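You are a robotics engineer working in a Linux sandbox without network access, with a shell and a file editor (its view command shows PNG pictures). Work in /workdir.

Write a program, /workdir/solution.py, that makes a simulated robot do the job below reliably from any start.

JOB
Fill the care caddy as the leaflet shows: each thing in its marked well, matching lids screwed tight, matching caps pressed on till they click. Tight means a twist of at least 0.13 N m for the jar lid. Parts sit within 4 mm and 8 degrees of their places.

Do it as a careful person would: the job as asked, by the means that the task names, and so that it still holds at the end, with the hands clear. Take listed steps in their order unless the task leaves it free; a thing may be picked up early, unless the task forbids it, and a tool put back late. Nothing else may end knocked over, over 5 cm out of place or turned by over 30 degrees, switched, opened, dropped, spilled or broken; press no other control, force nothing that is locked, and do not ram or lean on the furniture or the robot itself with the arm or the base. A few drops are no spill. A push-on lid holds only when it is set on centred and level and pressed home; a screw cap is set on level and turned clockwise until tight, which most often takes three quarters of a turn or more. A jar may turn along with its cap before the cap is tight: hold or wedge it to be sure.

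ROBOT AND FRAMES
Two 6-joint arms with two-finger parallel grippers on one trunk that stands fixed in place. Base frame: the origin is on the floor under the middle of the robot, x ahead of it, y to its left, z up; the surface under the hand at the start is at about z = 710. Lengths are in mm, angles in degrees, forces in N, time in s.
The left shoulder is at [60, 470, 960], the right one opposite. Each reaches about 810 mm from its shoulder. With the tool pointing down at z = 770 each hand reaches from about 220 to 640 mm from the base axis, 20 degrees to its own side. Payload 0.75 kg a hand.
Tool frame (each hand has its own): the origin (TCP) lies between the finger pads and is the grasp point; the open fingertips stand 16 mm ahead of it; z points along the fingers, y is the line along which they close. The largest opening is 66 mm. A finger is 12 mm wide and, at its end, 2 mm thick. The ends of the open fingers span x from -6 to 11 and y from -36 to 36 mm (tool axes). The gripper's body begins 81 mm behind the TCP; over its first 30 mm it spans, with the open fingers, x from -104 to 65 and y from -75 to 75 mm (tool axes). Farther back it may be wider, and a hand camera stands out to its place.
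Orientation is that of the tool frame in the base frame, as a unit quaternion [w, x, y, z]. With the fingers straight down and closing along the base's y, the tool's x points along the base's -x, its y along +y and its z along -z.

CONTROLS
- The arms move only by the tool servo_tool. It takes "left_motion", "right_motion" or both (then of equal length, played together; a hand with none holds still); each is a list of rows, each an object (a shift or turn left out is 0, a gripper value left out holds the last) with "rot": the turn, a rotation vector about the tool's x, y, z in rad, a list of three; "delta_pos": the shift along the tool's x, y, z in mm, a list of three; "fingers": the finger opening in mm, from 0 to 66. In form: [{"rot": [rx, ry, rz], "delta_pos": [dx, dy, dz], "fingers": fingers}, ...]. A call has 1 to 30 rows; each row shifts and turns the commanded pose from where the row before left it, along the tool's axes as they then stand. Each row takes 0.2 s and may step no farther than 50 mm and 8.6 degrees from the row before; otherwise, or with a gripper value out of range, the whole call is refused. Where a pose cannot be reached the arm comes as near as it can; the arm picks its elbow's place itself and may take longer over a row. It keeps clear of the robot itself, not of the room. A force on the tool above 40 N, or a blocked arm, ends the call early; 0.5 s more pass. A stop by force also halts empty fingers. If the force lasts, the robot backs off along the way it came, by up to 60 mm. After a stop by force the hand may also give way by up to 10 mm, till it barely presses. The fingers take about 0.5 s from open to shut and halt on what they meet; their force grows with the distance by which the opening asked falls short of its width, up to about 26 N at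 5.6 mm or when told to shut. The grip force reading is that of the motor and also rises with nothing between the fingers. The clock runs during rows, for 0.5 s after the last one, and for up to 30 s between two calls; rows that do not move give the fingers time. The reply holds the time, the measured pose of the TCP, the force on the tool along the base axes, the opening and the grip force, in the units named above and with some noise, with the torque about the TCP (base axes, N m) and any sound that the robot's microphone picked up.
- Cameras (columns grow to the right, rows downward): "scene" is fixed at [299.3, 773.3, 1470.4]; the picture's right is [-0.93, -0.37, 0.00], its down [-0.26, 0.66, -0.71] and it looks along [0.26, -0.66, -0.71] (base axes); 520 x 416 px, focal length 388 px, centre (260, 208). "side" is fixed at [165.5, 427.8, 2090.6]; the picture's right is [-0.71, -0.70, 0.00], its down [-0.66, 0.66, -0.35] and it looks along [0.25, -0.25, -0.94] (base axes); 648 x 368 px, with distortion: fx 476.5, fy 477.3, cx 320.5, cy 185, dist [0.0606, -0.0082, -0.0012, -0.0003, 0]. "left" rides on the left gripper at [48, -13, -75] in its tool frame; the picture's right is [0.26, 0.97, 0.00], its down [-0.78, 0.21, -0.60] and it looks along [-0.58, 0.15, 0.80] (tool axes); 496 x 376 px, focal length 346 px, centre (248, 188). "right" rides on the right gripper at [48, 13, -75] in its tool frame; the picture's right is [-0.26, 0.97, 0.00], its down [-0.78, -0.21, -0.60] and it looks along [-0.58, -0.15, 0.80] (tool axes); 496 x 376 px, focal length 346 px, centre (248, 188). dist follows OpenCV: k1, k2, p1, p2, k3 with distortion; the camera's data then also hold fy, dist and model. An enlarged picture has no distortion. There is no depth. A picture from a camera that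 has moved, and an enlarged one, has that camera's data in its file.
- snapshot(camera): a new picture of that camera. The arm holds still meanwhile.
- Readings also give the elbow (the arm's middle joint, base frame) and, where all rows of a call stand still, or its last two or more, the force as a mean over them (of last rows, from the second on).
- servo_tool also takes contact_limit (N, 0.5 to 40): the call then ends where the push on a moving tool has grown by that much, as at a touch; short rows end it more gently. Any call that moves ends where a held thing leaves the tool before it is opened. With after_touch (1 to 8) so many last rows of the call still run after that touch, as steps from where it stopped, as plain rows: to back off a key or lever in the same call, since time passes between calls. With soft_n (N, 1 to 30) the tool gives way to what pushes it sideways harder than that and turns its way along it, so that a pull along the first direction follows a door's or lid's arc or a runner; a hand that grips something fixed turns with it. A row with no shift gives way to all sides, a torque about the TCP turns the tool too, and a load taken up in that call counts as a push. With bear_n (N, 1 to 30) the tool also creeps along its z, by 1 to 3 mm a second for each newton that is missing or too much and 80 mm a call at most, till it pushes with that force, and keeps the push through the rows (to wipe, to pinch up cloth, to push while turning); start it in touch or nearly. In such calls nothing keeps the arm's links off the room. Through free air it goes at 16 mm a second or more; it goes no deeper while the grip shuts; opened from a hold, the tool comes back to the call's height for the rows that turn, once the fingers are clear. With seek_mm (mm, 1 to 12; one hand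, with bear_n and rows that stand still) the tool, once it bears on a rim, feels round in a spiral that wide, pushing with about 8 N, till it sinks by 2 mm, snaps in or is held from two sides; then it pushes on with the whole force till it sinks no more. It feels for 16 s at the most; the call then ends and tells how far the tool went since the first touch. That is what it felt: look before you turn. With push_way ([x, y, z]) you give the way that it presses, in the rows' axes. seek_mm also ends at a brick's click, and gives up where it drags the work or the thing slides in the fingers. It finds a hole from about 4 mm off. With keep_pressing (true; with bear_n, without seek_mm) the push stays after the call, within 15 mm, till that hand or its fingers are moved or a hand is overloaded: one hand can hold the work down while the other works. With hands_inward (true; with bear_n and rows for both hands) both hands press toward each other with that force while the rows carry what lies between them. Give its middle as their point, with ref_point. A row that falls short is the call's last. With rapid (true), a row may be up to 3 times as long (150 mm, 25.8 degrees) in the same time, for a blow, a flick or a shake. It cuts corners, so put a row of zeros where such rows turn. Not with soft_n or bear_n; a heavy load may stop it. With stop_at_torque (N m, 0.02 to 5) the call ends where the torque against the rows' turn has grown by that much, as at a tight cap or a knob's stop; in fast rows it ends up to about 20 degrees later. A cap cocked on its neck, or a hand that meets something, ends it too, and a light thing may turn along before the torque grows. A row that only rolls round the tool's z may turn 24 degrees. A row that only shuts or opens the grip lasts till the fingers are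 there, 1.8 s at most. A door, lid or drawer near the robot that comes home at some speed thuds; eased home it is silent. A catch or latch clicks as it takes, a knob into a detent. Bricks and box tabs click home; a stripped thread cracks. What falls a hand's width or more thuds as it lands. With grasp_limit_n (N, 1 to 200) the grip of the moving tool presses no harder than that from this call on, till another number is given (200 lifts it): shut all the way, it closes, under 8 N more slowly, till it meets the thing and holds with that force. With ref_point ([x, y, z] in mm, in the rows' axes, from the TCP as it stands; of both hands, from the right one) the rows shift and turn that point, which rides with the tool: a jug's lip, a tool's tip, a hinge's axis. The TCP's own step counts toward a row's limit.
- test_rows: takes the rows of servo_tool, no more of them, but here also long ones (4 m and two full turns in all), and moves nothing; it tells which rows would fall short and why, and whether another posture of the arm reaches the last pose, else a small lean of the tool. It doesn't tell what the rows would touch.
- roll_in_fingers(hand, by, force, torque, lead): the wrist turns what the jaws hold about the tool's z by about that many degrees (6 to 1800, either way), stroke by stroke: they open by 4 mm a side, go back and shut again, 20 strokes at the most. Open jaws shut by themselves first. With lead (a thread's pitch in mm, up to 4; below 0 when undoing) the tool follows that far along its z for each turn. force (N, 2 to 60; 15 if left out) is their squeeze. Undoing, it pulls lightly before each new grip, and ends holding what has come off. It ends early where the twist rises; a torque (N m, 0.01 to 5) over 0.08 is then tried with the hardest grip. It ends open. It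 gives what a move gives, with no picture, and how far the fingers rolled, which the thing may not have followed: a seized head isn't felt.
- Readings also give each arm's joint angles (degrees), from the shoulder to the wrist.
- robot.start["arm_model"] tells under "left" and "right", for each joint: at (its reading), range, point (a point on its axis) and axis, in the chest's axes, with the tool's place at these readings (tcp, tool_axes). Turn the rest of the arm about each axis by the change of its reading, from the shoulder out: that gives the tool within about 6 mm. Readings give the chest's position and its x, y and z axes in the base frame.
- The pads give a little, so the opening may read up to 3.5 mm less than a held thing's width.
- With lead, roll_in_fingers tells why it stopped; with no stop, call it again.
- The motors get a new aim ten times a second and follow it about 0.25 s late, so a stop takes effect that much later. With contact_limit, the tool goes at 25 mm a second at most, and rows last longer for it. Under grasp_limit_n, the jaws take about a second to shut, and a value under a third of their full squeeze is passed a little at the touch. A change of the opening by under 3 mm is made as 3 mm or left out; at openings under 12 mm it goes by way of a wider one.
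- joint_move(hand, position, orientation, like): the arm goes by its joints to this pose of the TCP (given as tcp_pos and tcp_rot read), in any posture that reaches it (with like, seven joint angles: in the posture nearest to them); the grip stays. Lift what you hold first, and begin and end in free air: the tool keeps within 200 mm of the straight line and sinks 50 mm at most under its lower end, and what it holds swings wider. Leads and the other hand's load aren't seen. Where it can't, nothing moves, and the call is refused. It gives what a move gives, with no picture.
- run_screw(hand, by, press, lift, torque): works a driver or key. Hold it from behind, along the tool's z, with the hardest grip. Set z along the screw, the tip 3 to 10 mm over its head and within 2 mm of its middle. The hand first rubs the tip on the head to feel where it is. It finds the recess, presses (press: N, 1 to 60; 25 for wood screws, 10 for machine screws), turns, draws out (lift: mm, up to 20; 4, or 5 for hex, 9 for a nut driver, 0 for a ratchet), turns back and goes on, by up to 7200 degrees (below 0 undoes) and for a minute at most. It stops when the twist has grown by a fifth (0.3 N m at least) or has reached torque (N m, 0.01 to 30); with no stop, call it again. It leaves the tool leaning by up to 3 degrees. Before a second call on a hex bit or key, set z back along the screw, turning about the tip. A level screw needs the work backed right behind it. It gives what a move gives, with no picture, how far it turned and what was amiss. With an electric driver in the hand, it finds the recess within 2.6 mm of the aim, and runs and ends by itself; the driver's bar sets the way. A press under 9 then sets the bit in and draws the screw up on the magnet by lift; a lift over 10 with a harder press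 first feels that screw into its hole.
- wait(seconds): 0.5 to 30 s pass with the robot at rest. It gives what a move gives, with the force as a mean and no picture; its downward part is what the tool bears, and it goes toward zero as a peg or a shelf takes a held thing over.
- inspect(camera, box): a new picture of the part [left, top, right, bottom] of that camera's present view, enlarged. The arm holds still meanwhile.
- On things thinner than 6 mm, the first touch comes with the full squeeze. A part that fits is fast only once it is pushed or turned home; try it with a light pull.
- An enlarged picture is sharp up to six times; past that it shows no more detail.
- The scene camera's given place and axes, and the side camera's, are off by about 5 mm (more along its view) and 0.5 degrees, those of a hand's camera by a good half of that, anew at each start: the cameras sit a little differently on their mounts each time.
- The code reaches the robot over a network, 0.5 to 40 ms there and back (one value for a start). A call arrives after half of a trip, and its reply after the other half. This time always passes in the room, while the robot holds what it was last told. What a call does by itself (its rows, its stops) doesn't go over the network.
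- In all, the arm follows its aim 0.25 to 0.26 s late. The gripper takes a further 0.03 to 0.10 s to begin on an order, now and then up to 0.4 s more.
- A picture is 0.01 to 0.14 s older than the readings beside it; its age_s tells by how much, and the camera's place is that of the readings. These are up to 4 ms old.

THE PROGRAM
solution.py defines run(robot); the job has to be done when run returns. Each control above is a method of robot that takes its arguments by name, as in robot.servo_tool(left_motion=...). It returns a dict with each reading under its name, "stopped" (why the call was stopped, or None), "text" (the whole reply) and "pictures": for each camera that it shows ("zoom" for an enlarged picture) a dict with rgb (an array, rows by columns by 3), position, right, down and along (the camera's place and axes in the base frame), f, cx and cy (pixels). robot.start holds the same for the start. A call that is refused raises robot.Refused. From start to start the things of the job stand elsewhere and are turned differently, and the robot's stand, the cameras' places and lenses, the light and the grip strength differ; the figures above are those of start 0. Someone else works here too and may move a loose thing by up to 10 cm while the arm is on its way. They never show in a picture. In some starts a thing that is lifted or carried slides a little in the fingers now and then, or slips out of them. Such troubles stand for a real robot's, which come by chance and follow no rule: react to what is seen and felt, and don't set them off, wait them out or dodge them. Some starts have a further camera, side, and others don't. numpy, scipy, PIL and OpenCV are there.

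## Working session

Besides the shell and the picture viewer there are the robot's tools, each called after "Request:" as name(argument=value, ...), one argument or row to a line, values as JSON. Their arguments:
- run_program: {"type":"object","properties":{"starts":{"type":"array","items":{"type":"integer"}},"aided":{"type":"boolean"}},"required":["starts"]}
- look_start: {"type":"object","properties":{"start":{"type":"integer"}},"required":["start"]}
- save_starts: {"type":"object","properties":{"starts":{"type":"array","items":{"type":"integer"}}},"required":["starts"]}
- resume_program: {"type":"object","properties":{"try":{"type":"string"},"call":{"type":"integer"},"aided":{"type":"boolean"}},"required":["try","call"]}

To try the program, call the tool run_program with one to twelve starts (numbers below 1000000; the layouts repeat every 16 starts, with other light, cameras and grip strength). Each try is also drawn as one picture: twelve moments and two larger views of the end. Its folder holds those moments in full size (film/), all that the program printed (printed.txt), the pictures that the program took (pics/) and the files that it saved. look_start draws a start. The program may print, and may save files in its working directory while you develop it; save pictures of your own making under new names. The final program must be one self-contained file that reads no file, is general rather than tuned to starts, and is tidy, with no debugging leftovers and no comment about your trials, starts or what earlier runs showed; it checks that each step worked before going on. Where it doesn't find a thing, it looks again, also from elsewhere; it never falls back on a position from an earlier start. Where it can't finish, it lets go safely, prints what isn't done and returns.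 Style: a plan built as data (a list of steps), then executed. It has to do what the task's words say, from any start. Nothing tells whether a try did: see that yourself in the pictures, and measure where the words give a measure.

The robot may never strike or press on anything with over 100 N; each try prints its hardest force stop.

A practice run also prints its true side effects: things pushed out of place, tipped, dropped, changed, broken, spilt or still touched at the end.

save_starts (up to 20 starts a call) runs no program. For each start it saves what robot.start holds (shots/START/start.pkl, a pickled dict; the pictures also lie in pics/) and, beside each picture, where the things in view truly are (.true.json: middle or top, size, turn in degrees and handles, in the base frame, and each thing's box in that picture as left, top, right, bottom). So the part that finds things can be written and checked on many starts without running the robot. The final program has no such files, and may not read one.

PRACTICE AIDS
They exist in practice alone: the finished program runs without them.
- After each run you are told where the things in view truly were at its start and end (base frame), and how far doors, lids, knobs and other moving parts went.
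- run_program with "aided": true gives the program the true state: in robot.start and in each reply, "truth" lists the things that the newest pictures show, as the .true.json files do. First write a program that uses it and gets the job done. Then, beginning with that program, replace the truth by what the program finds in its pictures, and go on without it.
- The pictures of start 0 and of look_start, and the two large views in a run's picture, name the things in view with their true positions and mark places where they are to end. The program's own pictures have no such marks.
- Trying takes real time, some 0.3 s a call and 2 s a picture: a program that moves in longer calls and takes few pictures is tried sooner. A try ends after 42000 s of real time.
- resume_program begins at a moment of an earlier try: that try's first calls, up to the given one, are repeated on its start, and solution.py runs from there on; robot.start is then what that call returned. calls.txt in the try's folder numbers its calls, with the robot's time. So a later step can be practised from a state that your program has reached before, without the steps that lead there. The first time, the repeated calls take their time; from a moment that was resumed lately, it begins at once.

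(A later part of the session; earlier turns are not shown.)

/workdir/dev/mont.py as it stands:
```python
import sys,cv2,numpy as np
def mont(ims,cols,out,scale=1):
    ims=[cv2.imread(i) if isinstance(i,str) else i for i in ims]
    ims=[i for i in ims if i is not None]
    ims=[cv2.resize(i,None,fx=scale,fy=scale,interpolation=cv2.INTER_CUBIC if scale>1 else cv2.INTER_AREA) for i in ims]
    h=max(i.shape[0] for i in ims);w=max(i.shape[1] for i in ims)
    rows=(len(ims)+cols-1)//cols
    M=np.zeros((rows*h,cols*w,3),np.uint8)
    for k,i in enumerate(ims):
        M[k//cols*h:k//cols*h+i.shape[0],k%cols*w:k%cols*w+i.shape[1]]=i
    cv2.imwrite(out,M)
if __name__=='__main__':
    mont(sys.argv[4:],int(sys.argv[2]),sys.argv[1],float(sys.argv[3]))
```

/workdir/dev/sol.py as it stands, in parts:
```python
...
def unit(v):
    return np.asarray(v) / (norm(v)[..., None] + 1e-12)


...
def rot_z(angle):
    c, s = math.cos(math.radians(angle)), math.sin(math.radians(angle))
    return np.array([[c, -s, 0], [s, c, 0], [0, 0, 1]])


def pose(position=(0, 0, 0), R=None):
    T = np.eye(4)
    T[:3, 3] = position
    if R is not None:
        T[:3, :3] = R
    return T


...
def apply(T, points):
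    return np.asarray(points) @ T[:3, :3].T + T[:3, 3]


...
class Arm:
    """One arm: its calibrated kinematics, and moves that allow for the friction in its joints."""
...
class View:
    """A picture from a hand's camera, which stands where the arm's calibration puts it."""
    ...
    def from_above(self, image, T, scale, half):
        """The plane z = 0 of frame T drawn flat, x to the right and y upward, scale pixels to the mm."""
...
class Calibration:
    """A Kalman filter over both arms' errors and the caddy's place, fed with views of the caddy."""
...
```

Request:
run_program(
  starts=[0,1,2,3,4,5,6,7],
)

```text
start 0: the program ran to its end; ended at 198 s after 136 calls; force stops 0; side effects: none; picture: runs/011_start0/film.png
truly, at the start (base frame, mm): care caddy middle [514.0, 50.0, 730.0], turned -90.0 degrees; cleaner bottle middle [594.0, 350.0, 763.0], turned -90.0 degrees; protector bottle middle [620.0, 262.0, 763.0], turned -124.0 degrees; freshener bottle middle [532.0, 365.0, 763.0], turned -152.0 degrees; paint dauber middle [600.0, -275.0, 755.0], turned -90.0 degrees; paint dauber middle [607.0, -181.0, 755.0], turned -156.0 degrees; paint dauber middle [600.0, -330.0, 755.0], turned -90.0 degrees; paint dauber middle [509.0, -378.0, 749.0], turned -8.0 degrees; soft sneaker brush middle [437.0, 252.0, 736.0], turned -3.0 degrees; medium sneaker brush middle [298.0, 307.0, 730.0], turned 123.0 degrees; stiff sneaker brush middle [393.0, 456.0, 736.0], turned -81.0 degrees; cream jar middle [538.0, -250.0, 738.0], turned -90.0 degrees; cream jar middle [538.0, -325.0, 738.0], turned -90.0 degrees; cream jar middle [270.0, -138.0, 732.0], turned -57.0 degrees; suede eraser middle [349.0, -260.0, 733.0], turned -147.0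 degrees; spray cap middle [526.0, 441.0, 729.0], turned -143.0 degrees
truly, at the end (base frame, mm): care caddy middle [514.0, 50.0, 730.0], turned -90.0 degrees; cleaner bottle middle [594.0, 350.0, 763.0], turned -90.0 degrees; protector bottle middle [620.0, 262.0, 763.0], turned -124.0 degrees; freshener bottle middle [532.0, 365.0, 763.0], turned -152.0 degrees; paint dauber middle [600.0, -275.0, 755.0], turned -90.0 degrees; paint dauber middle [607.0, -181.0, 755.0], turned -156.0 degrees; paint dauber middle [600.0, -330.0, 755.0], turned -90.0 degrees; paint dauber middle [509.0, -378.0, 749.0], turned -8.0 degrees; soft sneaker brush middle [437.0, 252.0, 736.0], turned -3.0 degrees; medium sneaker brush middle [298.0, 307.0, 730.0], turned 123.0 degrees; stiff sneaker brush middle [393.0, 456.0, 736.0], turned -81.0 degrees; cream jar middle [538.0, -250.0, 738.0], turned -90.0 degrees; cream jar middle [538.0, -325.0, 738.0], turned -90.0 degrees; cream jar middle [270.0, -138.0, 732.0], turned -57.0 degrees; suede eraser middle [349.0, -260.0, 733.0], turned -147.0 degrees; spray cap middle [526.0, 441.0, 729.0], turned -143.0 degrees
170 [514.52  43.89 -90.52]

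start 1: the program ran to its end; ended at 193 s after 136 calls; force stops 0; side effects: none; picture: runs/011_start1/film.png
truly, at the start (base frame, mm): care caddy middle [461.0, -13.0, 730.0], turned 175.0 degrees; cleaner bottle middle [591.0, 291.0, 763.0], turned 68.0 degrees; protector bottle middle [576.0, 141.0, 763.0], turned 39.0 degrees; freshener bottle middle [381.0, 167.0, 763.0], turned -173.0 degrees; paint dauber middle [600.0, -375.0, 755.0], turned -90.0 degrees; paint dauber middle [600.0, -265.0, 755.0], turned -90.0 degrees; paint dauber middle [600.0, -430.0, 755.0], turned -90.0 degrees; paint dauber middle [600.0, -320.0, 755.0], turned -90.0 degrees; soft sneaker brush middle [515.0, 408.0, 723.0], turned -13.0 degrees; medium sneaker brush middle [320.0, 354.0, 723.0], turned 97.0 degrees; stiff sneaker brush middle [354.0, 257.0, 734.0], turned -31.0 degrees; cream jar middle [509.0, -322.0, 738.0], turned -143.0 degrees; cream jar middle [602.0, -209.0, 738.0], turned 83.0 degrees; cream jar middle [239.0, -225.0, 732.0], turned -66.0 degrees; suede eraser middle [443.0, -352.0, 735.0], turned 53.0 degrees; spray cap middle [502.0, 300.0, 729.0], turned 58.0 degrees
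truly, at the end (base frame, mm): care caddy middle [461.0, -13.0, 730.0], turned 175.0 degrees; cleaner bottle middle [591.0, 291.0, 763.0], turned 68.0 degrees; protector bottle middle [576.0, 141.0, 763.0], turned 39.0 degrees; freshener bottle middle [381.0, 167.0, 763.0], turned -173.0 degrees; paint dauber middle [600.0, -375.0, 755.0], turned -90.0 degrees; paint dauber middle [600.0, -265.0, 755.0], turned -90.0 degrees; paint dauber middle [600.0, -430.0, 755.0], turned -90.0 degrees; paint dauber middle [600.0, -320.0, 755.0], turned -90.0 degrees; soft sneaker brush middle [515.0, 408.0, 723.0], turned -13.0 degrees; medium sneaker brush middle [320.0, 354.0, 723.0], turned 97.0 degrees; stiff sneaker brush middle [354.0, 257.0, 734.0], turned -31.0 degrees; cream jar middle [509.0, -322.0, 738.0], turned -143.0 degrees; cream jar middle [602.0, -209.0, 738.0], turned 83.0 degrees; cream jar middle [239.0, -225.0, 732.0], turned -66.0 degrees; suede eraser middle [443.0, -352.0, 735.0], turned 53.0 degrees; spray cap middle [502.0, 300.0, 729.0], turned 58.0 degrees
166 [458.82 -17.49 174.95]

start 2: the program ran to its end; ended at 187 s after 136 calls; force stops 0; side effects: none; picture: runs/011_start2/film.png
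truly, at the start (base frame, mm): care caddy middle [514.0, 0.0, 730.0], turned -90.0 degrees; cleaner bottle middle [594.0, 300.0, 763.0], turned -90.0 degrees; protector bottle middle [476.0, 297.0, 763.0], turned -121.0 degrees; freshener bottle middle [574.0, 352.0, 763.0], turned -172.0 degrees; paint dauber middle [600.0, -325.0, 755.0], turned -90.0 degrees; paint dauber middle [562.0, -215.0, 755.0], turned -179.0 degrees; paint dauber middle [600.0, -380.0, 755.0], turned -90.0 degrees; paint dauber middle [524.0, -247.0, 755.0], turned 20.0 degrees; soft sneaker brush middle [437.0, 230.0, 736.0], turned 0.0 degrees; medium sneaker brush middle [457.0, 419.0, 735.0], turned -27.0 degrees; stiff sneaker brush middle [319.0, 275.0, 730.0], turned -133.0 degrees; cream jar middle [538.0, -300.0, 738.0], turned -90.0 degrees; cream jar middle [508.0, -376.0, 738.0], turned -143.0 degrees; cream jar middle [355.0, -102.0, 736.0], turned -177.0 degrees; suede eraser middle [461.0, -270.0, 735.0], turned 180.0 degrees; spray cap middle [527.0, 370.0, 729.0], turned -90.0 degrees
truly, at the end (base frame, mm): care caddy middle [514.0, 0.0, 730.0], turned -90.0 degrees; cleaner bottle middle [594.0, 300.0, 763.0], turned -90.0 degrees; protector bottle middle [476.0, 297.0, 763.0], turned -121.0 degrees; freshener bottle middle [574.0, 352.0, 763.0], turned -172.0 degrees; paint dauber middle [600.0, -325.0, 755.0], turned -90.0 degrees; paint dauber middle [562.0, -215.0, 755.0], turned -179.0 degrees; paint dauber middle [600.0, -380.0, 755.0], turned -90.0 degrees; paint dauber middle [524.0, -247.0, 755.0], turned 20.0 degrees; soft sneaker brush middle [437.0, 230.0, 736.0], turned 0.0 degrees; medium sneaker brush middle [457.0, 419.0, 735.0], turned -27.0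 degrees; stiff sneaker brush middle [319.0, 275.0, 730.0], turned -133.0 degrees; cream jar middle [538.0, -300.0, 738.0], turned -90.0 degrees; cream jar middle [508.0, -376.0, 738.0], turned -143.0 degrees; cream jar middle [355.0, -102.0, 736.0], turned -177.0 degrees; suede eraser middle [461.0, -270.0, 735.0], turned 180.0 degrees; spray cap middle [527.0, 370.0, 729.0], turned -90.0 degrees
160 [517.81   6.46 -89.4 ]

start 3: the program ran to its end; ended at 197 s after 136 calls; force stops 0; side effects: none; picture: runs/011_start3/film.png
truly, at the start (base frame, mm): care caddy middle [514.0, 50.0, 730.0], turned -90.0 degrees; cleaner bottle middle [617.0, 361.0, 763.0], turned -65.0 degrees; protector bottle middle [622.0, 291.0, 763.0], turned -83.0 degrees; freshener bottle middle [498.0, 535.0, 727.0], turned -176.0 degrees; paint dauber middle [617.0, -255.0, 755.0], turned 1.0 degrees; paint dauber middle [600.0, -165.0, 755.0], turned -90.0 degrees; paint dauber middle [600.0, -330.0, 755.0], turned -90.0 degrees; paint dauber middle [600.0, -220.0, 755.0], turned -90.0 degrees; soft sneaker brush middle [392.0, 276.0, 736.0], turned 65.0 degrees; medium sneaker brush middle [445.0, 491.0, 733.0], turned 89.0 degrees; stiff sneaker brush middle [411.0, 376.0, 736.0], turned 18.0 degrees; cream jar middle [538.0, -250.0, 738.0], turned -90.0 degrees; cream jar middle [507.0, -339.0, 738.0], turned -118.0 degrees; cream jar middle [354.0, -25.0, 737.0], turned -140.0 degrees; suede eraser middle [439.0, -422.0, 729.0], turned 94.0 degrees; spray cap middle [527.0, 420.0, 729.0], turned -90.0 degrees
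truly, at the end (base frame, mm): care caddy middle [514.0, 50.0, 730.0], turned -90.0 degrees; cleaner bottle middle [617.0, 361.0, 763.0], turned -65.0 degrees; protector bottle middle [622.0, 291.0, 763.0], turned -83.0 degrees; freshener bottle middle [498.0, 535.0, 727.0], turned -176.0 degrees; paint dauber middle [617.0, -255.0, 755.0], turned 1.0 degrees; paint dauber middle [600.0, -165.0, 755.0], turned -90.0 degrees; paint dauber middle [600.0, -330.0, 755.0], turned -90.0 degrees; paint dauber middle [600.0, -220.0, 755.0], turned -90.0 degrees; soft sneaker brush middle [392.0, 276.0, 736.0], turned 65.0 degrees; medium sneaker brush middle [445.0, 491.0, 733.0], turned 89.0 degrees; stiff sneaker brush middle [411.0, 376.0, 736.0], turned 18.0 degrees; cream jar middle [538.0, -250.0, 738.0], turned -90.0 degrees; cream jar middle [507.0, -339.0, 738.0], turned -118.0 degrees; cream jar middle [354.0, -25.0, 737.0], turned -140.0 degrees; suede eraser middle [439.0, -422.0, 729.0], turned 94.0 degrees; spray cap middle [527.0, 420.0, 729.0], turned -90.0 degrees
168 [514.22  45.77 -90.3 ]

start 4: the program ran to its end; ended at 191 s after 138 calls; force stops 0; side effects: none; picture: runs/011_start4/film.png
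truly, at the start (base frame, mm): care caddy middle [514.0, 150.0, 730.0], turned -90.0 degrees; cleaner bottle middle [594.0, 450.0, 763.0], turned -90.0 degrees; protector bottle middle [620.0, 369.0, 763.0], turned 104.0 degrees; freshener bottle middle [594.0, 520.0, 763.0], turned -90.0 degrees; paint dauber middle [556.0, -65.0, 755.0], turned -104.0 degrees; paint dauber middle [600.0, -65.0, 755.0], turned -90.0 degrees; paint dauber middle [600.0, -230.0, 755.0], turned -90.0 degrees; paint dauber middle [600.0, -120.0, 755.0], turned -90.0 degrees; soft sneaker brush middle [398.0, 377.0, 736.0], turned 87.0 degrees; medium sneaker brush middle [388.0, 605.0, 723.0], turned 164.0 degrees; stiff sneaker brush middle [342.0, 487.0, 733.0], turned 123.0 degrees; cream jar middle [538.0, -150.0, 738.0], turned -90.0 degrees; cream jar middle [538.0, -225.0, 738.0], turned -90.0 degrees; cream jar middle [351.0, 74.0, 736.0], turned 11.0 degrees; suede eraser middle [494.0, -97.0, 735.0], turned 173.0 degrees; spray cap middle [520.0, 568.0, 727.0], turned -31.0 degrees
truly, at the end (base frame, mm): care caddy middle [514.0, 150.0, 730.0], turned -90.0 degrees; cleaner bottle middle [594.0, 450.0, 763.0], turned -90.0 degrees; protector bottle middle [620.0, 369.0, 763.0], turned 104.0 degrees; freshener bottle middle [594.0, 520.0, 763.0], turned -90.0 degrees; paint dauber middle [556.0, -65.0, 755.0], turned -104.0 degrees; paint dauber middle [600.0, -65.0, 755.0], turned -90.0 degrees; paint dauber middle [600.0, -230.0, 755.0], turned -90.0 degrees; paint dauber middle [600.0, -120.0, 755.0], turned -90.0 degrees; soft sneaker brush middle [398.0, 377.0, 736.0], turned 87.0 degrees; medium sneaker brush middle [388.0, 605.0, 723.0], turned 164.0 degrees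; stiff sneaker brush middle [342.0, 487.0, 733.0], turned 123.0 degrees; cream jar middle [538.0, -150.0, 738.0], turned -90.0 degrees; cream jar middle [538.0, -225.0, 738.0], turned -90.0 degrees; cream jar middle [351.0, 74.0, 736.0], turned 11.0 degrees; suede eraser middle [494.0, -97.0, 735.0], turned 173.0 degrees; spray cap middle [520.0, 568.0, 727.0], turned -31.0 degrees
169 [524.83 147.97 -90.48]

start 5: the program ran to its end; ended at 192 s after 138 calls; force stops 0; side effects: none; picture: runs/011_start5/film.png
truly, at the start (base frame, mm): care caddy middle [514.0, 150.0, 730.0], turned -90.0 degrees; cleaner bottle middle [594.0, 450.0, 763.0], turned -90.0 degrees; protector bottle middle [609.0, 375.0, 763.0], turned 114.0 degrees; freshener bottle middle [594.0, 520.0, 763.0], turned -90.0 degrees; paint dauber middle [600.0, -175.0, 755.0], turned -90.0 degrees; paint dauber middle [609.0, -76.0, 755.0], turned -141.0 degrees; paint dauber middle [600.0, -230.0, 755.0], turned -90.0 degrees; paint dauber middle [600.0, -120.0, 755.0], turned -90.0 degrees; soft sneaker brush middle [421.0, 375.0, 736.0], turned 114.0 degrees; medium sneaker brush middle [397.0, 587.0, 733.0], turned 51.0 degrees; stiff sneaker brush middle [371.0, 463.0, 736.0], turned 152.0 degrees; cream jar middle [538.0, -150.0, 738.0], turned -90.0 degrees; cream jar middle [538.0, -225.0, 738.0], turned -90.0 degrees; cream jar middle [538.0, -75.0, 738.0], turned -90.0 degrees; suede eraser middle [395.0, -192.0, 735.0], turned 29.0 degrees; spray cap middle [527.0, 545.0, 729.0], turned -22.0 degrees
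truly, at the end (base frame, mm): care caddy middle [514.0, 150.0, 730.0], turned -90.0 degrees; cleaner bottle middle [594.0, 450.0, 763.0], turned -90.0 degrees; protector bottle middle [609.0, 375.0, 763.0], turned 114.0 degrees; freshener bottle middle [594.0, 520.0, 763.0], turned -90.0 degrees; paint dauber middle [600.0, -175.0, 755.0], turned -90.0 degrees; paint dauber middle [609.0, -76.0, 755.0], turned -141.0 degrees; paint dauber middle [600.0, -230.0, 755.0], turned -90.0 degrees; paint dauber middle [600.0, -120.0, 755.0], turned -90.0 degrees; soft sneaker brush middle [421.0, 375.0, 736.0], turned 114.0 degrees; medium sneaker brush middle [397.0, 587.0, 733.0], turned 51.0 degrees; stiff sneaker brush middle [371.0, 463.0, 736.0], turned 152.0 degrees; cream jar middle [538.0, -150.0, 738.0], turned -90.0 degrees; cream jar middle [538.0, -225.0, 738.0], turned -90.0 degrees; cream jar middle [538.0, -75.0, 738.0], turned -90.0 degrees; suede eraser middle [395.0, -192.0, 735.0], turned 29.0 degrees; spray cap middle [527.0, 545.0, 729.0], turned -22.0 degrees
163 [520.75 149.69 -90.09]

start 6: the program ran to its end; ended at 187 s after 136 calls; force stops 0; side effects: none; picture: runs/011_start6/film.png
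truly, at the start (base frame, mm): care caddy middle [514.0, 0.0, 730.0], turned -90.0 degrees; cleaner bottle middle [377.0, 68.0, 763.0], turned 178.0 degrees; protector bottle middle [469.0, 290.0, 763.0], turned -46.0 degrees; freshener bottle middle [594.0, 370.0, 763.0], turned -90.0 degrees; paint dauber middle [589.0, -261.0, 755.0], turned 95.0 degrees; paint dauber middle [627.0, -274.0, 755.0], turned 88.0 degrees; paint dauber middle [600.0, -380.0, 755.0], turned -90.0 degrees; paint dauber middle [550.0, -245.0, 755.0], turned 100.0 degrees; soft sneaker brush middle [437.0, 230.0, 736.0], turned 0.0 degrees; medium sneaker brush middle [414.0, 434.0, 734.0], turned 106.0 degrees; stiff sneaker brush middle [382.0, 297.0, 736.0], turned 159.0 degrees; cream jar middle [538.0, -300.0, 738.0], turned -90.0 degrees; cream jar middle [504.0, -419.0, 737.0], turned 71.0 degrees; cream jar middle [349.0, -7.0, 736.0], turned -42.0 degrees; suede eraser middle [372.0, -246.0, 735.0], turned 67.0 degrees; spray cap middle [490.0, 427.0, 723.0], turned 52.0 degrees
truly, at the end (base frame, mm): care caddy middle [514.0, 0.0, 730.0], turned -90.0 degrees; cleaner bottle middle [377.0, 68.0, 763.0], turned 178.0 degrees; protector bottle middle [469.0, 290.0, 763.0], turned -46.0 degrees; freshener bottle middle [594.0, 370.0, 763.0], turned -90.0 degrees; paint dauber middle [589.0, -261.0, 755.0], turned 95.0 degrees; paint dauber middle [627.0, -274.0, 755.0], turned 88.0 degrees; paint dauber middle [600.0, -380.0, 755.0], turned -90.0 degrees; paint dauber middle [550.0, -245.0, 755.0], turned 100.0 degrees; soft sneaker brush middle [437.0, 230.0, 736.0], turned 0.0 degrees; medium sneaker brush middle [414.0, 434.0, 734.0], turned 106.0 degrees; stiff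 sneaker brush middle [382.0, 297.0, 736.0], turned 159.0 degrees; cream jar middle [538.0, -300.0, 738.0], turned -90.0 degrees; cream jar middle [504.0, -419.0, 737.0], turned 71.0 degrees; cream jar middle [349.0, -7.0, 736.0], turned -42.0 degrees; suede eraser middle [372.0, -246.0, 735.0], turned 67.0 degrees; spray cap middle [490.0, 427.0, 723.0], turned 52.0 degrees
160 [515.97   2.82 -89.41]

start 7: the program ran to its end; ended at 198 s after 136 calls; force stops 0; side effects: none; picture: runs/011_start7/film.png
truly, at the start (base frame, mm): care caddy middle [514.0, 0.0, 730.0], turned -90.0 degrees; cleaner bottle middle [594.0, 300.0, 763.0], turned -90.0 degrees; protector bottle middle [655.0, -83.0, 757.0], turned 180.0 degrees; freshener bottle middle [594.0, 370.0, 763.0], turned -90.0 degrees; paint dauber middle [600.0, -325.0, 755.0], turned -90.0 degrees; paint dauber middle [602.0, -198.0, 755.0], turned -7.0 degrees; paint dauber middle [511.0, -335.0, 755.0], turned 100.0 degrees; paint dauber middle [611.0, -273.0, 755.0], turned 117.0 degrees; soft sneaker brush middle [412.0, 225.0, 736.0], turned 9.0 degrees; medium sneaker brush middle [447.0, 458.0, 730.0], turned -52.0 degrees; stiff sneaker brush middle [336.0, 338.0, 733.0], turned 37.0 degrees; cream jar middle [520.0, -263.0, 738.0], turned -2.0 degrees; cream jar middle [518.0, -427.0, 736.0], turned -12.0 degrees; cream jar middle [454.0, -219.0, 738.0], turned -114.0 degrees; suede eraser middle [373.0, -372.0, 735.0], turned -141.0 degrees; spray cap middle [527.0, 370.0, 729.0], turned -90.0 degrees
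truly, at the end (base frame, mm): care caddy middle [514.0, 0.0, 730.0], turned -90.0 degrees; cleaner bottle middle [594.0, 300.0, 763.0], turned -90.0 degrees; protector bottle middle [655.0, -83.0, 757.0], turned 180.0 degrees; freshener bottle middle [594.0, 370.0, 763.0], turned -90.0 degrees; paint dauber middle [600.0, -325.0, 755.0], turned -90.0 degrees; paint dauber middle [602.0, -198.0, 755.0], turned -7.0 degrees; paint dauber middle [511.0, -335.0, 755.0], turned 100.0 degrees; paint dauber middle [611.0, -273.0, 755.0], turned 117.0 degrees; soft sneaker brush middle [412.0, 225.0, 736.0], turned 9.0 degrees; medium sneaker brush middle [447.0, 458.0, 730.0], turned -52.0 degrees; stiff sneaker brush middle [336.0, 338.0, 733.0], turned 37.0 degrees; cream jar middle [520.0, -263.0, 738.0], turned -2.0 degrees; cream jar middle [518.0, -427.0, 736.0], turned -12.0 degrees; cream jar middle [454.0, -219.0, 738.0], turned -114.0 degrees; suede eraser middle [373.0, -372.0, 735.0], turned -141.0 degrees; spray cap middle [527.0, 370.0, 729.0], turned -90.0 degrees
174 [508.46   0.62 -89.92]
```

Request:
run_program(
  starts=[8,9,10,11,12,13,14,15],
)

```text
start 8: the program ran to its end; ended at 200 s after 136 calls; force stops 0; side effects: none; picture: runs/012_start8/film.png
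truly, at the start (base frame, mm): care caddy middle [514.0, 50.0, 730.0], turned -90.0 degrees; cleaner bottle middle [466.0, 406.0, 763.0], turned -24.0 degrees; protector bottle middle [549.0, 347.0, 763.0], turned -144.0 degrees; freshener bottle middle [594.0, 420.0, 763.0], turned -90.0 degrees; paint dauber middle [600.0, -275.0, 755.0], turned -90.0 degrees; paint dauber middle [600.0, -165.0, 755.0], turned -90.0 degrees; paint dauber middle [600.0, -330.0, 755.0], turned -90.0 degrees; paint dauber middle [593.0, -201.0, 755.0], turned -5.0 degrees; soft sneaker brush middle [419.0, 274.0, 736.0], turned -149.0 degrees; medium sneaker brush middle [339.0, 369.0, 733.0], turned -29.0 degrees; stiff sneaker brush middle [437.0, 350.0, 736.0], turned 0.0 degrees; cream jar middle [538.0, -250.0, 738.0], turned -90.0 degrees; cream jar middle [538.0, -325.0, 738.0], turned -90.0 degrees; cream jar middle [525.0, -168.0, 738.0], turned 111.0 degrees; suede eraser middle [433.0, -380.0, 732.0], turned -93.0 degrees; spray cap middle [532.0, 448.0, 729.0], turned 21.0 degrees
truly, at the end (base frame, mm): care caddy middle [514.0, 50.0, 730.0], turned -90.0 degrees; cleaner bottle middle [466.0, 406.0, 763.0], turned -24.0 degrees; protector bottle middle [549.0, 347.0, 763.0], turned -144.0 degrees; freshener bottle middle [594.0, 420.0, 763.0], turned -90.0 degrees; paint dauber middle [600.0, -275.0, 755.0], turned -90.0 degrees; paint dauber middle [600.0, -165.0, 755.0], turned -90.0 degrees; paint dauber middle [600.0, -330.0, 755.0], turned -90.0 degrees; paint dauber middle [593.0, -201.0, 755.0], turned -5.0 degrees; soft sneaker brush middle [419.0, 274.0, 736.0], turned -149.0 degrees; medium sneaker brush middle [339.0, 369.0, 733.0], turned -29.0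 degrees; stiff sneaker brush middle [437.0, 350.0, 736.0], turned 0.0 degrees; cream jar middle [538.0, -250.0, 738.0], turned -90.0 degrees; cream jar middle [538.0, -325.0, 738.0], turned -90.0 degrees; cream jar middle [525.0, -168.0, 738.0], turned 111.0 degrees; suede eraser middle [433.0, -380.0, 732.0], turned -93.0 degrees; spray cap middle [532.0, 448.0, 729.0], turned 21.0 degrees
173 [516.93  51.25 -89.92]

start 9: the program ran to its end; ended at 193 s after 138 calls; force stops 0; side effects: none; picture: runs/012_start9/film.png
truly, at the start (base frame, mm): care caddy middle [495.0, 136.0, 730.0], turned -88.0 degrees; cleaner bottle middle [490.0, 517.0, 763.0], turned 51.0 degrees; protector bottle middle [609.0, 387.0, 763.0], turned 108.0 degrees; freshener bottle middle [521.0, 642.0, 727.0], turned 180.0 degrees; paint dauber middle [600.0, -175.0, 755.0], turned -90.0 degrees; paint dauber middle [600.0, -65.0, 755.0], turned -90.0 degrees; paint dauber middle [600.0, -230.0, 755.0], turned -90.0 degrees; paint dauber middle [625.0, -114.0, 755.0], turned 24.0 degrees; soft sneaker brush middle [437.0, 380.0, 736.0], turned 0.0 degrees; medium sneaker brush middle [382.0, 502.0, 736.0], turned 88.0 degrees; stiff sneaker brush middle [312.0, 416.0, 723.0], turned 59.0 degrees; cream jar middle [534.0, -161.0, 738.0], turned -157.0 degrees; cream jar middle [538.0, -225.0, 738.0], turned -90.0 degrees; cream jar middle [538.0, -75.0, 738.0], turned -90.0 degrees; suede eraser middle [431.0, -164.0, 735.0], turned 58.0 degrees; spray cap middle [556.0, 507.0, 729.0], turned 163.0 degrees
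truly, at the end (base frame, mm): care caddy middle [495.0, 136.0, 730.0], turned -88.0 degrees; cleaner bottle middle [490.0, 517.0, 763.0], turned 51.0 degrees; protector bottle middle [609.0, 387.0, 763.0], turned 108.0 degrees; freshener bottle middle [521.0, 642.0, 727.0], turned 180.0 degrees; paint dauber middle [600.0, -175.0, 755.0], turned -90.0 degrees; paint dauber middle [600.0, -65.0, 755.0], turned -90.0 degrees; paint dauber middle [600.0, -230.0, 755.0], turned -90.0 degrees; paint dauber middle [625.0, -114.0, 755.0], turned 24.0 degrees; soft sneaker brush middle [437.0, 380.0, 736.0], turned 0.0 degrees; medium sneaker brush middle [382.0, 502.0, 736.0], turned 88.0 degrees; stiff sneaker brush middle [312.0, 416.0, 723.0], turned 59.0 degrees; cream jar middle [534.0, -161.0, 738.0], turned -157.0 degrees; cream jar middle [538.0, -225.0, 738.0], turned -90.0 degrees; cream jar middle [538.0, -75.0, 738.0], turned -90.0 degrees; suede eraser middle [431.0, -164.0, 735.0], turned 58.0 degrees; spray cap middle [556.0, 507.0, 729.0], turned 163.0 degrees
171 [491.69 140.25 -87.99]

start 10: the program ran to its end; ended at 189 s after 136 calls; force stops 0; side effects: none; picture: runs/012_start10/film.png
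truly, at the start (base frame, mm): care caddy middle [514.0, 0.0, 730.0], turned -90.0 degrees; cleaner bottle middle [594.0, 300.0, 763.0], turned -90.0 degrees; protector bottle middle [607.0, 248.0, 763.0], turned -97.0 degrees; freshener bottle middle [594.0, 370.0, 763.0], turned -90.0 degrees; paint dauber middle [600.0, -325.0, 755.0], turned -90.0 degrees; paint dauber middle [588.0, -219.0, 755.0], turned 122.0 degrees; paint dauber middle [600.0, -380.0, 755.0], turned -90.0 degrees; paint dauber middle [600.0, -270.0, 755.0], turned -90.0 degrees; soft sneaker brush middle [441.0, 211.0, 736.0], turned -176.0 degrees; medium sneaker brush middle [448.0, 470.0, 730.0], turned -42.0 degrees; stiff sneaker brush middle [455.0, 350.0, 736.0], turned -51.0 degrees; cream jar middle [538.0, -300.0, 738.0], turned -90.0 degrees; cream jar middle [538.0, -375.0, 738.0], turned -90.0 degrees; cream jar middle [538.0, -225.0, 738.0], turned -90.0 degrees; suede eraser middle [436.0, -311.0, 735.0], turned -2.0 degrees; spray cap middle [527.0, 370.0, 729.0], turned -90.0 degrees
truly, at the end (base frame, mm): care caddy middle [514.0, 0.0, 730.0], turned -90.0 degrees; cleaner bottle middle [594.0, 300.0, 763.0], turned -90.0 degrees; protector bottle middle [607.0, 248.0, 763.0], turned -97.0 degrees; freshener bottle middle [594.0, 370.0, 763.0], turned -90.0 degrees; paint dauber middle [600.0, -325.0, 755.0], turned -90.0 degrees; paint dauber middle [588.0, -219.0, 755.0], turned 122.0 degrees; paint dauber middle [600.0, -380.0, 755.0], turned -90.0 degrees; paint dauber middle [600.0, -270.0, 755.0], turned -90.0 degrees; soft sneaker brush middle [441.0, 211.0, 736.0], turned -176.0 degrees; medium sneaker brush middle [448.0, 470.0, 730.0], turned -42.0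 degrees; stiff sneaker brush middle [455.0, 350.0, 736.0], turned -51.0 degrees; cream jar middle [538.0, -300.0, 738.0], turned -90.0 degrees; cream jar middle [538.0, -375.0, 738.0], turned -90.0 degrees; cream jar middle [538.0, -225.0, 738.0], turned -90.0 degrees; suede eraser middle [436.0, -311.0, 735.0], turned -2.0 degrees; spray cap middle [527.0, 370.0, 729.0], turned -90.0 degrees
163 [514.98  -0.76 -89.98]

start 11: the program ran to its end; ended at 202 s after 136 calls; force stops 0; side effects: none; picture: runs/012_start11/film.png
truly, at the start (base frame, mm): care caddy middle [514.0, 50.0, 730.0], turned -90.0 degrees; cleaner bottle middle [525.0, 479.0, 757.0], turned -159.0 degrees; protector bottle middle [594.0, 280.0, 763.0], turned -90.0 degrees; freshener bottle middle [594.0, 420.0, 763.0], turned -90.0 degrees; paint dauber middle [543.0, -191.0, 755.0], turned -51.0 degrees; paint dauber middle [588.0, -258.0, 755.0], turned -177.0 degrees; paint dauber middle [600.0, -330.0, 755.0], turned -90.0 degrees; paint dauber middle [600.0, -220.0, 755.0], turned -90.0 degrees; soft sneaker brush middle [410.0, 280.0, 736.0], turned -41.0 degrees; medium sneaker brush middle [409.0, 533.0, 730.0], turned 10.0 degrees; stiff sneaker brush middle [320.0, 403.0, 723.0], turned -105.0 degrees; cream jar middle [538.0, -250.0, 738.0], turned -90.0 degrees; cream jar middle [538.0, -325.0, 738.0], turned -90.0 degrees; cream jar middle [492.0, -179.0, 738.0], turned -1.0 degrees; suede eraser middle [415.0, -454.0, 729.0], turned 141.0 degrees; spray cap middle [621.0, 359.0, 729.0], turned -84.0 degrees
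truly, at the end (base frame, mm): care caddy middle [514.0, 50.0, 730.0], turned -90.0 degrees; cleaner bottle middle [525.0, 479.0, 757.0], turned -159.0 degrees; protector bottle middle [594.0, 280.0, 763.0], turned -90.0 degrees; freshener bottle middle [594.0, 420.0, 763.0], turned -90.0 degrees; paint dauber middle [543.0, -191.0, 755.0], turned -51.0 degrees; paint dauber middle [588.0, -258.0, 755.0], turned -177.0 degrees; paint dauber middle [600.0, -330.0, 755.0], turned -90.0 degrees; paint dauber middle [600.0, -220.0, 755.0], turned -90.0 degrees; soft sneaker brush middle [410.0, 280.0, 736.0], turned -41.0 degrees; medium sneaker brush middle [409.0, 533.0, 730.0], turned 10.0 degrees; stiff sneaker brush middle [320.0, 403.0, 723.0], turned -105.0 degrees; cream jar middle [538.0, -250.0, 738.0], turned -90.0 degrees; cream jar middle [538.0, -325.0, 738.0], turned -90.0 degrees; cream jar middle [492.0, -179.0, 738.0], turned -1.0 degrees; suede eraser middle [415.0, -454.0, 729.0], turned 141.0 degrees; spray cap middle [621.0, 359.0, 729.0], turned -84.0 degrees
173 [518.01  55.58 -89.44]

start 12: the program ran to its end; ended at 197 s after 136 calls; force stops 0; side effects: none; picture: runs/012_start12/film.png
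truly, at the start (base frame, mm): care caddy middle [514.0, 0.0, 730.0], turned -90.0 degrees; cleaner bottle middle [594.0, 300.0, 763.0], turned -90.0 degrees; protector bottle middle [607.0, 209.0, 763.0], turned 4.0 degrees; freshener bottle middle [468.0, 363.0, 763.0], turned 56.0 degrees; paint dauber middle [600.0, -325.0, 755.0], turned -90.0 degrees; paint dauber middle [549.0, -239.0, 755.0], turned -30.0 degrees; paint dauber middle [600.0, -380.0, 755.0], turned -90.0 degrees; paint dauber middle [600.0, -270.0, 755.0], turned -90.0 degrees; soft sneaker brush middle [437.0, 230.0, 736.0], turned 0.0 degrees; medium sneaker brush middle [300.0, 289.0, 730.0], turned -28.0 degrees; stiff sneaker brush middle [390.0, 454.0, 730.0], turned 176.0 degrees; cream jar middle [538.0, -300.0, 738.0], turned -90.0 degrees; cream jar middle [538.0, -375.0, 738.0], turned -90.0 degrees; cream jar middle [269.0, -113.0, 732.0], turned 130.0 degrees; suede eraser middle [378.0, -399.0, 735.0], turned -70.0 degrees; spray cap middle [534.0, 348.0, 729.0], turned 52.0 degrees
truly, at the end (base frame, mm): care caddy middle [514.0, 0.0, 730.0], turned -90.0 degrees; cleaner bottle middle [594.0, 300.0, 763.0], turned -90.0 degrees; protector bottle middle [607.0, 209.0, 763.0], turned 4.0 degrees; freshener bottle middle [468.0, 363.0, 763.0], turned 56.0 degrees; paint dauber middle [600.0, -325.0, 755.0], turned -90.0 degrees; paint dauber middle [549.0, -239.0, 755.0], turned -30.0 degrees; paint dauber middle [600.0, -380.0, 755.0], turned -90.0 degrees; paint dauber middle [600.0, -270.0, 755.0], turned -90.0 degrees; soft sneaker brush middle [437.0, 230.0, 736.0], turned 0.0 degrees; medium sneaker brush middle [300.0, 289.0, 730.0], turned -28.0 degrees; stiff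 sneaker brush middle [390.0, 454.0, 730.0], turned 176.0 degrees; cream jar middle [538.0, -300.0, 738.0], turned -90.0 degrees; cream jar middle [538.0, -375.0, 738.0], turned -90.0 degrees; cream jar middle [269.0, -113.0, 732.0], turned 130.0 degrees; suede eraser middle [378.0, -399.0, 735.0], turned -70.0 degrees; spray cap middle [534.0, 348.0, 729.0], turned 52.0 degrees
167 [511.66  -0.87 -90.16]

start 13: the program ran to its end; ended at 189 s after 136 calls; force stops 0; side effects: none; picture: runs/012_start13/film.png
truly, at the start (base frame, mm): care caddy middle [564.0, 50.0, 730.0], turned -90.0 degrees; cleaner bottle middle [644.0, 350.0, 763.0], turned -90.0 degrees; protector bottle middle [673.0, 300.0, 763.0], turned 167.0 degrees; freshener bottle middle [644.0, 420.0, 763.0], turned -90.0 degrees; paint dauber middle [650.0, -275.0, 755.0], turned -90.0 degrees; paint dauber middle [659.0, -172.0, 755.0], turned -138.0 degrees; paint dauber middle [650.0, -330.0, 755.0], turned -90.0 degrees; paint dauber middle [591.0, -179.0, 755.0], turned -73.0 degrees; soft sneaker brush middle [456.0, 268.0, 736.0], turned -165.0 degrees; medium sneaker brush middle [449.0, 409.0, 736.0], turned 4.0 degrees; stiff sneaker brush middle [434.0, 501.0, 723.0], turned -11.0 degrees; cream jar middle [588.0, -250.0, 738.0], turned -90.0 degrees; cream jar middle [557.0, -347.0, 738.0], turned -159.0 degrees; cream jar middle [410.0, 5.0, 737.0], turned -41.0 degrees; suede eraser middle [407.0, -235.0, 733.0], turned 168.0 degrees; spray cap middle [411.0, 213.0, 727.0], turned -15.0 degrees
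truly, at the end (base frame, mm): care caddy middle [564.0, 50.0, 730.0], turned -90.0 degrees; cleaner bottle middle [644.0, 350.0, 763.0], turned -90.0 degrees; protector bottle middle [673.0, 300.0, 763.0], turned 167.0 degrees; freshener bottle middle [644.0, 420.0, 763.0], turned -90.0 degrees; paint dauber middle [650.0, -275.0, 755.0], turned -90.0 degrees; paint dauber middle [659.0, -172.0, 755.0], turned -138.0 degrees; paint dauber middle [650.0, -330.0, 755.0], turned -90.0 degrees; paint dauber middle [591.0, -179.0, 755.0], turned -73.0 degrees; soft sneaker brush middle [456.0, 268.0, 736.0], turned -165.0 degrees; medium sneaker brush middle [449.0, 409.0, 736.0], turned 4.0 degrees; stiff sneaker brush middle [434.0, 501.0, 723.0], turned -11.0 degrees; cream jar middle [588.0, -250.0, 738.0], turned -90.0 degrees; cream jar middle [557.0, -347.0, 738.0], turned -159.0 degrees; cream jar middle [410.0, 5.0, 737.0], turned -41.0 degrees; suede eraser middle [407.0, -235.0, 733.0], turned 168.0 degrees; spray cap middle [411.0, 213.0, 727.0], turned -15.0 degrees
161 [567.77  53.81 -89.48]

start 14: the program ran to its end; ended at 199 s after 136 calls; force stops 0; side effects: none; picture: runs/012_start14/film.png
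truly, at the start (base frame, mm): care caddy middle [514.0, 50.0, 730.0], turned -90.0 degrees; cleaner bottle middle [594.0, 350.0, 763.0], turned -90.0 degrees; protector bottle middle [594.0, 280.0, 763.0], turned -90.0 degrees; freshener bottle middle [594.0, 420.0, 763.0], turned -90.0 degrees; paint dauber middle [531.0, -199.0, 755.0], turned 159.0 degrees; paint dauber middle [589.0, -263.0, 755.0], turned -65.0 degrees; paint dauber middle [555.0, -147.0, 755.0], turned -25.0 degrees; paint dauber middle [600.0, -220.0, 755.0], turned -90.0 degrees; soft sneaker brush middle [437.0, 280.0, 736.0], turned 0.0 degrees; medium sneaker brush middle [439.0, 358.0, 736.0], turned 143.0 degrees; stiff sneaker brush middle [332.0, 318.0, 730.0], turned 101.0 degrees; cream jar middle [538.0, -250.0, 738.0], turned -90.0 degrees; cream jar middle [538.0, -325.0, 738.0], turned -90.0 degrees; cream jar middle [319.0, -53.0, 732.0], turned -102.0 degrees; suede eraser middle [358.0, -336.0, 734.0], turned 31.0 degrees; spray cap middle [543.0, 403.0, 729.0], turned -89.0 degrees
truly, at the end (base frame, mm): care caddy middle [514.0, 50.0, 730.0], turned -90.0 degrees; cleaner bottle middle [594.0, 350.0, 763.0], turned -90.0 degrees; protector bottle middle [594.0, 280.0, 763.0], turned -90.0 degrees; freshener bottle middle [594.0, 420.0, 763.0], turned -90.0 degrees; paint dauber middle [531.0, -199.0, 755.0], turned 159.0 degrees; paint dauber middle [589.0, -263.0, 755.0], turned -65.0 degrees; paint dauber middle [555.0, -147.0, 755.0], turned -25.0 degrees; paint dauber middle [600.0, -220.0, 755.0], turned -90.0 degrees; soft sneaker brush middle [437.0, 280.0, 736.0], turned 0.0 degrees; medium sneaker brush middle [439.0, 358.0, 736.0], turned 143.0 degrees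; stiff sneaker brush middle [332.0, 318.0, 730.0], turned 101.0 degrees; cream jar middle [538.0, -250.0, 738.0], turned -90.0 degrees; cream jar middle [538.0, -325.0, 738.0], turned -90.0 degrees; cream jar middle [319.0, -53.0, 732.0], turned -102.0 degrees; suede eraser middle [358.0, -336.0, 734.0], turned 31.0 degrees; spray cap middle [543.0, 403.0, 729.0], turned -89.0 degrees
175 [510.65  49.32 -90.22]

start 15: the program ran to its end; ended at 192 s after 137 calls; force stops 0; side effects: none; picture: runs/012_start15/film.png
truly, at the start (base frame, mm): care caddy middle [459.0, -94.0, 730.0], turned 4.0 degrees; cleaner bottle middle [520.0, 316.0, 763.0], turned 96.0 degrees; protector bottle middle [578.0, 150.0, 763.0], turned -7.0 degrees; freshener bottle middle [466.0, 429.0, 727.0], turned 180.0 degrees; paint dauber middle [600.0, -375.0, 755.0], turned -90.0 degrees; paint dauber middle [582.0, -241.0, 755.0], turned -176.0 degrees; paint dauber middle [600.0, -430.0, 755.0], turned -90.0 degrees; paint dauber middle [587.0, -301.0, 755.0], turned 58.0 degrees; soft sneaker brush middle [437.0, 180.0, 736.0], turned 0.0 degrees; medium sneaker brush middle [363.0, 333.0, 736.0], turned -146.0 degrees; stiff sneaker brush middle [337.0, 264.0, 733.0], turned 5.0 degrees; cream jar middle [531.0, -334.0, 738.0], turned 166.0 degrees; cream jar middle [538.0, -425.0, 738.0], turned -90.0 degrees; cream jar middle [538.0, -275.0, 738.0], turned -90.0 degrees; suede eraser middle [392.0, -483.0, 732.0], turned -62.0 degrees; spray cap middle [594.0, 307.0, 729.0], turned -83.0 degrees
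truly, at the end (base frame, mm): care caddy middle [459.0, -94.0, 730.0], turned 4.0 degrees; cleaner bottle middle [520.0, 316.0, 763.0], turned 96.0 degrees; protector bottle middle [578.0, 150.0, 763.0], turned -7.0 degrees; freshener bottle middle [466.0, 429.0, 727.0], turned 180.0 degrees; paint dauber middle [600.0, -375.0, 755.0], turned -90.0 degrees; paint dauber middle [582.0, -241.0, 755.0], turned -176.0 degrees; paint dauber middle [600.0, -430.0, 755.0], turned -90.0 degrees; paint dauber middle [587.0, -301.0, 755.0], turned 58.0 degrees; soft sneaker brush middle [437.0, 180.0, 736.0], turned 0.0 degrees; medium sneaker brush middle [363.0, 333.0, 736.0], turned -146.0 degrees; stiff sneaker brush middle [337.0, 264.0, 733.0], turned 5.0 degrees; cream jar middle [531.0, -334.0, 738.0], turned 166.0 degrees; cream jar middle [538.0, -425.0, 738.0], turned -90.0 degrees; cream jar middle [538.0, -275.0, 738.0], turned -90.0 degrees; suede eraser middle [392.0, -483.0, 732.0], turned -62.0 degrees; spray cap middle [594.0, 307.0, 729.0], turned -83.0 degrees
165 [464.27 -94.84   3.91]
```

```bash
cd /workdir
cat > dev/off.py <<'EOF'
import sys,pickle,time,json,glob,os
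sys.path.insert(0,'/workdir/dev')
from sol import *
from mont import mont
np.set_printoptions(precision=2, suppress=True, linewidth=170)
class Fake:
    def __init__(s,start): s.start=start
def load(n):
    run=f'011_start{n}' if n<8 else f'012_start{n}'
    start,log,state=pickle.load(open(f'/workdir/runs/{run}/log.pkl','rb'))
    r=Fake(start);arms=[Arm(r,'left'),Arm(r,'right')];views=[];cal=Calibration(arms);cal.state=state
    for side,q,w,pic,tag in log:
        a=arms[side=='right'];a.q=q;a.width=w;views.append(View(pic,a));views[-1].tag=tag
    return r,arms,cal,views
def truth(n):
    out={}
    for f in sorted(glob.glob(f'/workdir/shots/{n}/pics/*.true.json')):
        for t in json.load(open(f))['things']:
            out[(t['name'],tuple(t.get('centre',t.get('top'))))]=t
    return list(out.values())
EOF
for d in runs/011_* runs/012_*; do echo $d; head -1 $d/out.txt | tr -d ' '; done
cat > dev/t10.py <<'EOF'
from off import *
ims=[]
for n in range(16):
    r,arms,cal,views=load(n)
    T=pose([450,70,724],rot_z(-90));half=(640,260);sc=0.6
    acc=0;W=0
    for v in views:
        if v.tag!='survey': continue
        f=v.from_above(v.rgb,T,sc,half).astype(float);m=v.from_above(v.clear*255,T,sc,half)>250
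        yy,xx=np.mgrid[:m.shape[0],:m.shape[1]];P=apply(T,np.stack([xx/sc-half[0],half[1]-yy/sc,0*xx],-1))
        w=m*unit(v.eye-P)[...,2]**80
        acc=acc+f*w[...,None];W=W+w
    im=(acc/(W[...,None]+1e-30)).astype(np.uint8)[...,::-1].copy();cv2.putText(im,str(n),(5,25),0,.8,(255,255,255),2);ims.append(im)
mont(ims[:8],2,'/workdir/v/a.png');mont(ims[8:],2,'/workdir/v/b.png')
EOF
cd dev && python3 t10.py
```

```text
runs/011_start0
[(318,True),(1,1159,2),(1,1284,2),(1,846,4),(1,953,1),(1,1331,1),(1,717,2),(1,940,1),(1,838,0),(1,1054,2),(1,1252,3),(1,633,5),(1,889,1),(1,754,1),(1,748,4),(1,799,1),(1,1211,1)]
runs/011_start1
[(482,True),(1,1103,1),(1,1023,3),(1,969,6),(1,807,7),(1,954,1),(1,1244,3),(1,759,3),(1,978,3),(1,1057,2),(1,1005,2),(1,976,1),(1,956,2),(1,780,3),(1,848,1),(1,1230,1),(1,801,1)]
runs/011_start2
[(449,True),(1,1190,1),(1,1315,3),(1,864,4),(1,960,2),(1,849,1),(1,680,1),(1,1281,0),(1,960,1),(1,1063,3),(1,1217,12),(1,773,3),(1,895,2),(1,1170,4),(1,782,1),(1,827,1),(1,739,9)]
runs/011_start3
[(354,True),(1,1176,1),(1,1326,2),(1,833,1),(1,940,1),(1,1270,1),(1,718,0),(1,936,1),(1,806,1),(1,1152,1),(1,1302,4),(1,830,1),(1,982,2),(1,825,0),(1,787,1),(1,903,1),(1,1264,1)]
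runs/011_start4
[(250,True),(1,1100,3),(1,1309,11),(1,834,5),(1,921,0),(1,1045,13),(1,828,10),(1,863,3),(1,932,1),(1,1077,7),(1,1281,6),(1,710,12),(1,990,1),(1,825,2),(1,1276,3),(1,822,3),(1,782,2)]
runs/011_start5
[(283,True),(1,1145,2),(1,1302,6),(1,853,2),(1,940,1),(1,1342,1),(1,775,3),(1,889,1),(1,972,1),(1,1081,2),(1,1288,1),(1,733,3),(1,986,2),(1,845,2),(1,1297,3),(1,780,0),(1,809,1)]
runs/011_start6
[(343,True),(1,1178,3),(1,1285,4),(1,779,2),(1,922,2),(1,839,1),(1,646,1),(1,912,0),(1,1263,1),(1,1113,3),(1,1274,3),(1,669,2),(1,942,1),(1,1253,3),(1,784,1),(1,698,0),(1,820,1)]
runs/011_start7
[(594,True),(1,1161,2),(1,1339,5),(1,861,2),(1,961,0),(1,876,1),(1,698,2),(1,1286,2),(1,951,1),(1,1162,5),(1,1330,4),(1,694,2),(1,964,4),(1,836,0),(1,1276,1),(1,810,0),(1,978,2)]
runs/012_start10
[(560,True),(1,1190,1),(1,1318,2),(1,829,2),(1,956,1),(1,875,1),(1,670,1),(1,1267,0),(1,943,1),(1,1116,1),(1,1292,3),(1,669,2),(1,962,1),(1,1273,2),(1,801,0),(1,881,0),(1,699,1)]
runs/012_start11
[(476,True),(1,1185,1),(1,1316,5),(1,813,4),(1,940,3),(1,1329,2),(1,703,2),(1,968,2),(1,824,1),(1,1107,2),(1,1259,6),(1,661,1),(1,935,2),(1,807,1),(1,1233,2),(1,675,0),(1,747,3)]
runs/012_start12
[(326,True),(1,1147,3),(1,1329,2),(1,799,1),(1,925,1),(1,822,0),(1,666,0),(1,1314,1),(1,937,0),(1,1103,3),(1,1280,14),(1,644,7),(1,908,3),(1,769,3),(1,724,3),(1,1257,3),(1,727,1)]
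runs/012_start13
[(559,True),(1,1171,0),(1,1225,4),(1,708,4),(1,952,1),(1,825,1),(1,1325,1),(1,885,1),(1,1040,1),(1,1122,2),(1,1290,5),(1,659,3),(1,987,1),(1,798,2),(1,1273,2),(1,798,1),(1,997,1)]
runs/012_start14
[(514,True),(1,1176,1),(1,1276,3),(1,826,11),(1,940,5),(1,1305,5),(1,734,2),(1,947,3),(1,854,2),(1,1172,4),(1,1332,1),(1,792,0),(1,978,2),(1,791,1),(1,746,2),(1,819,1),(1,1245,0)]
runs/012_start15
[(295,True),(1,1086,1),(1,1131,4),(1,1014,2),(1,1029,1),(1,1004,2),(1,814,0),(1,871,1),(1,1038,1),(1,1094,8),(1,1032,5),(1,1007,13),(1,1145,4),(1,944,2),(1,1052,4),(1,972,14),(1,833,2)]
runs/012_start8
[(464,True),(1,1184,5),(1,1335,4),(1,885,2),(1,947,1),(1,1304,0),(1,743,1),(1,1000,1),(1,885,1),(1,1104,3),(1,1274,4),(1,823,13),(1,971,3),(1,818,4),(1,747,3),(1,883,5),(1,1242,3)]
runs/012_start9
[(434,True),(1,1149,3),(1,1298,3),(1,779,3),(1,662,6),(1,884,1),(1,1289,1),(1,822,0),(1,900,2),(1,1133,2),(1,1326,1),(1,733,1),(1,1014,2),(1,837,0),(1,1118,0),(1,847,0),(1,1023,1)]
```

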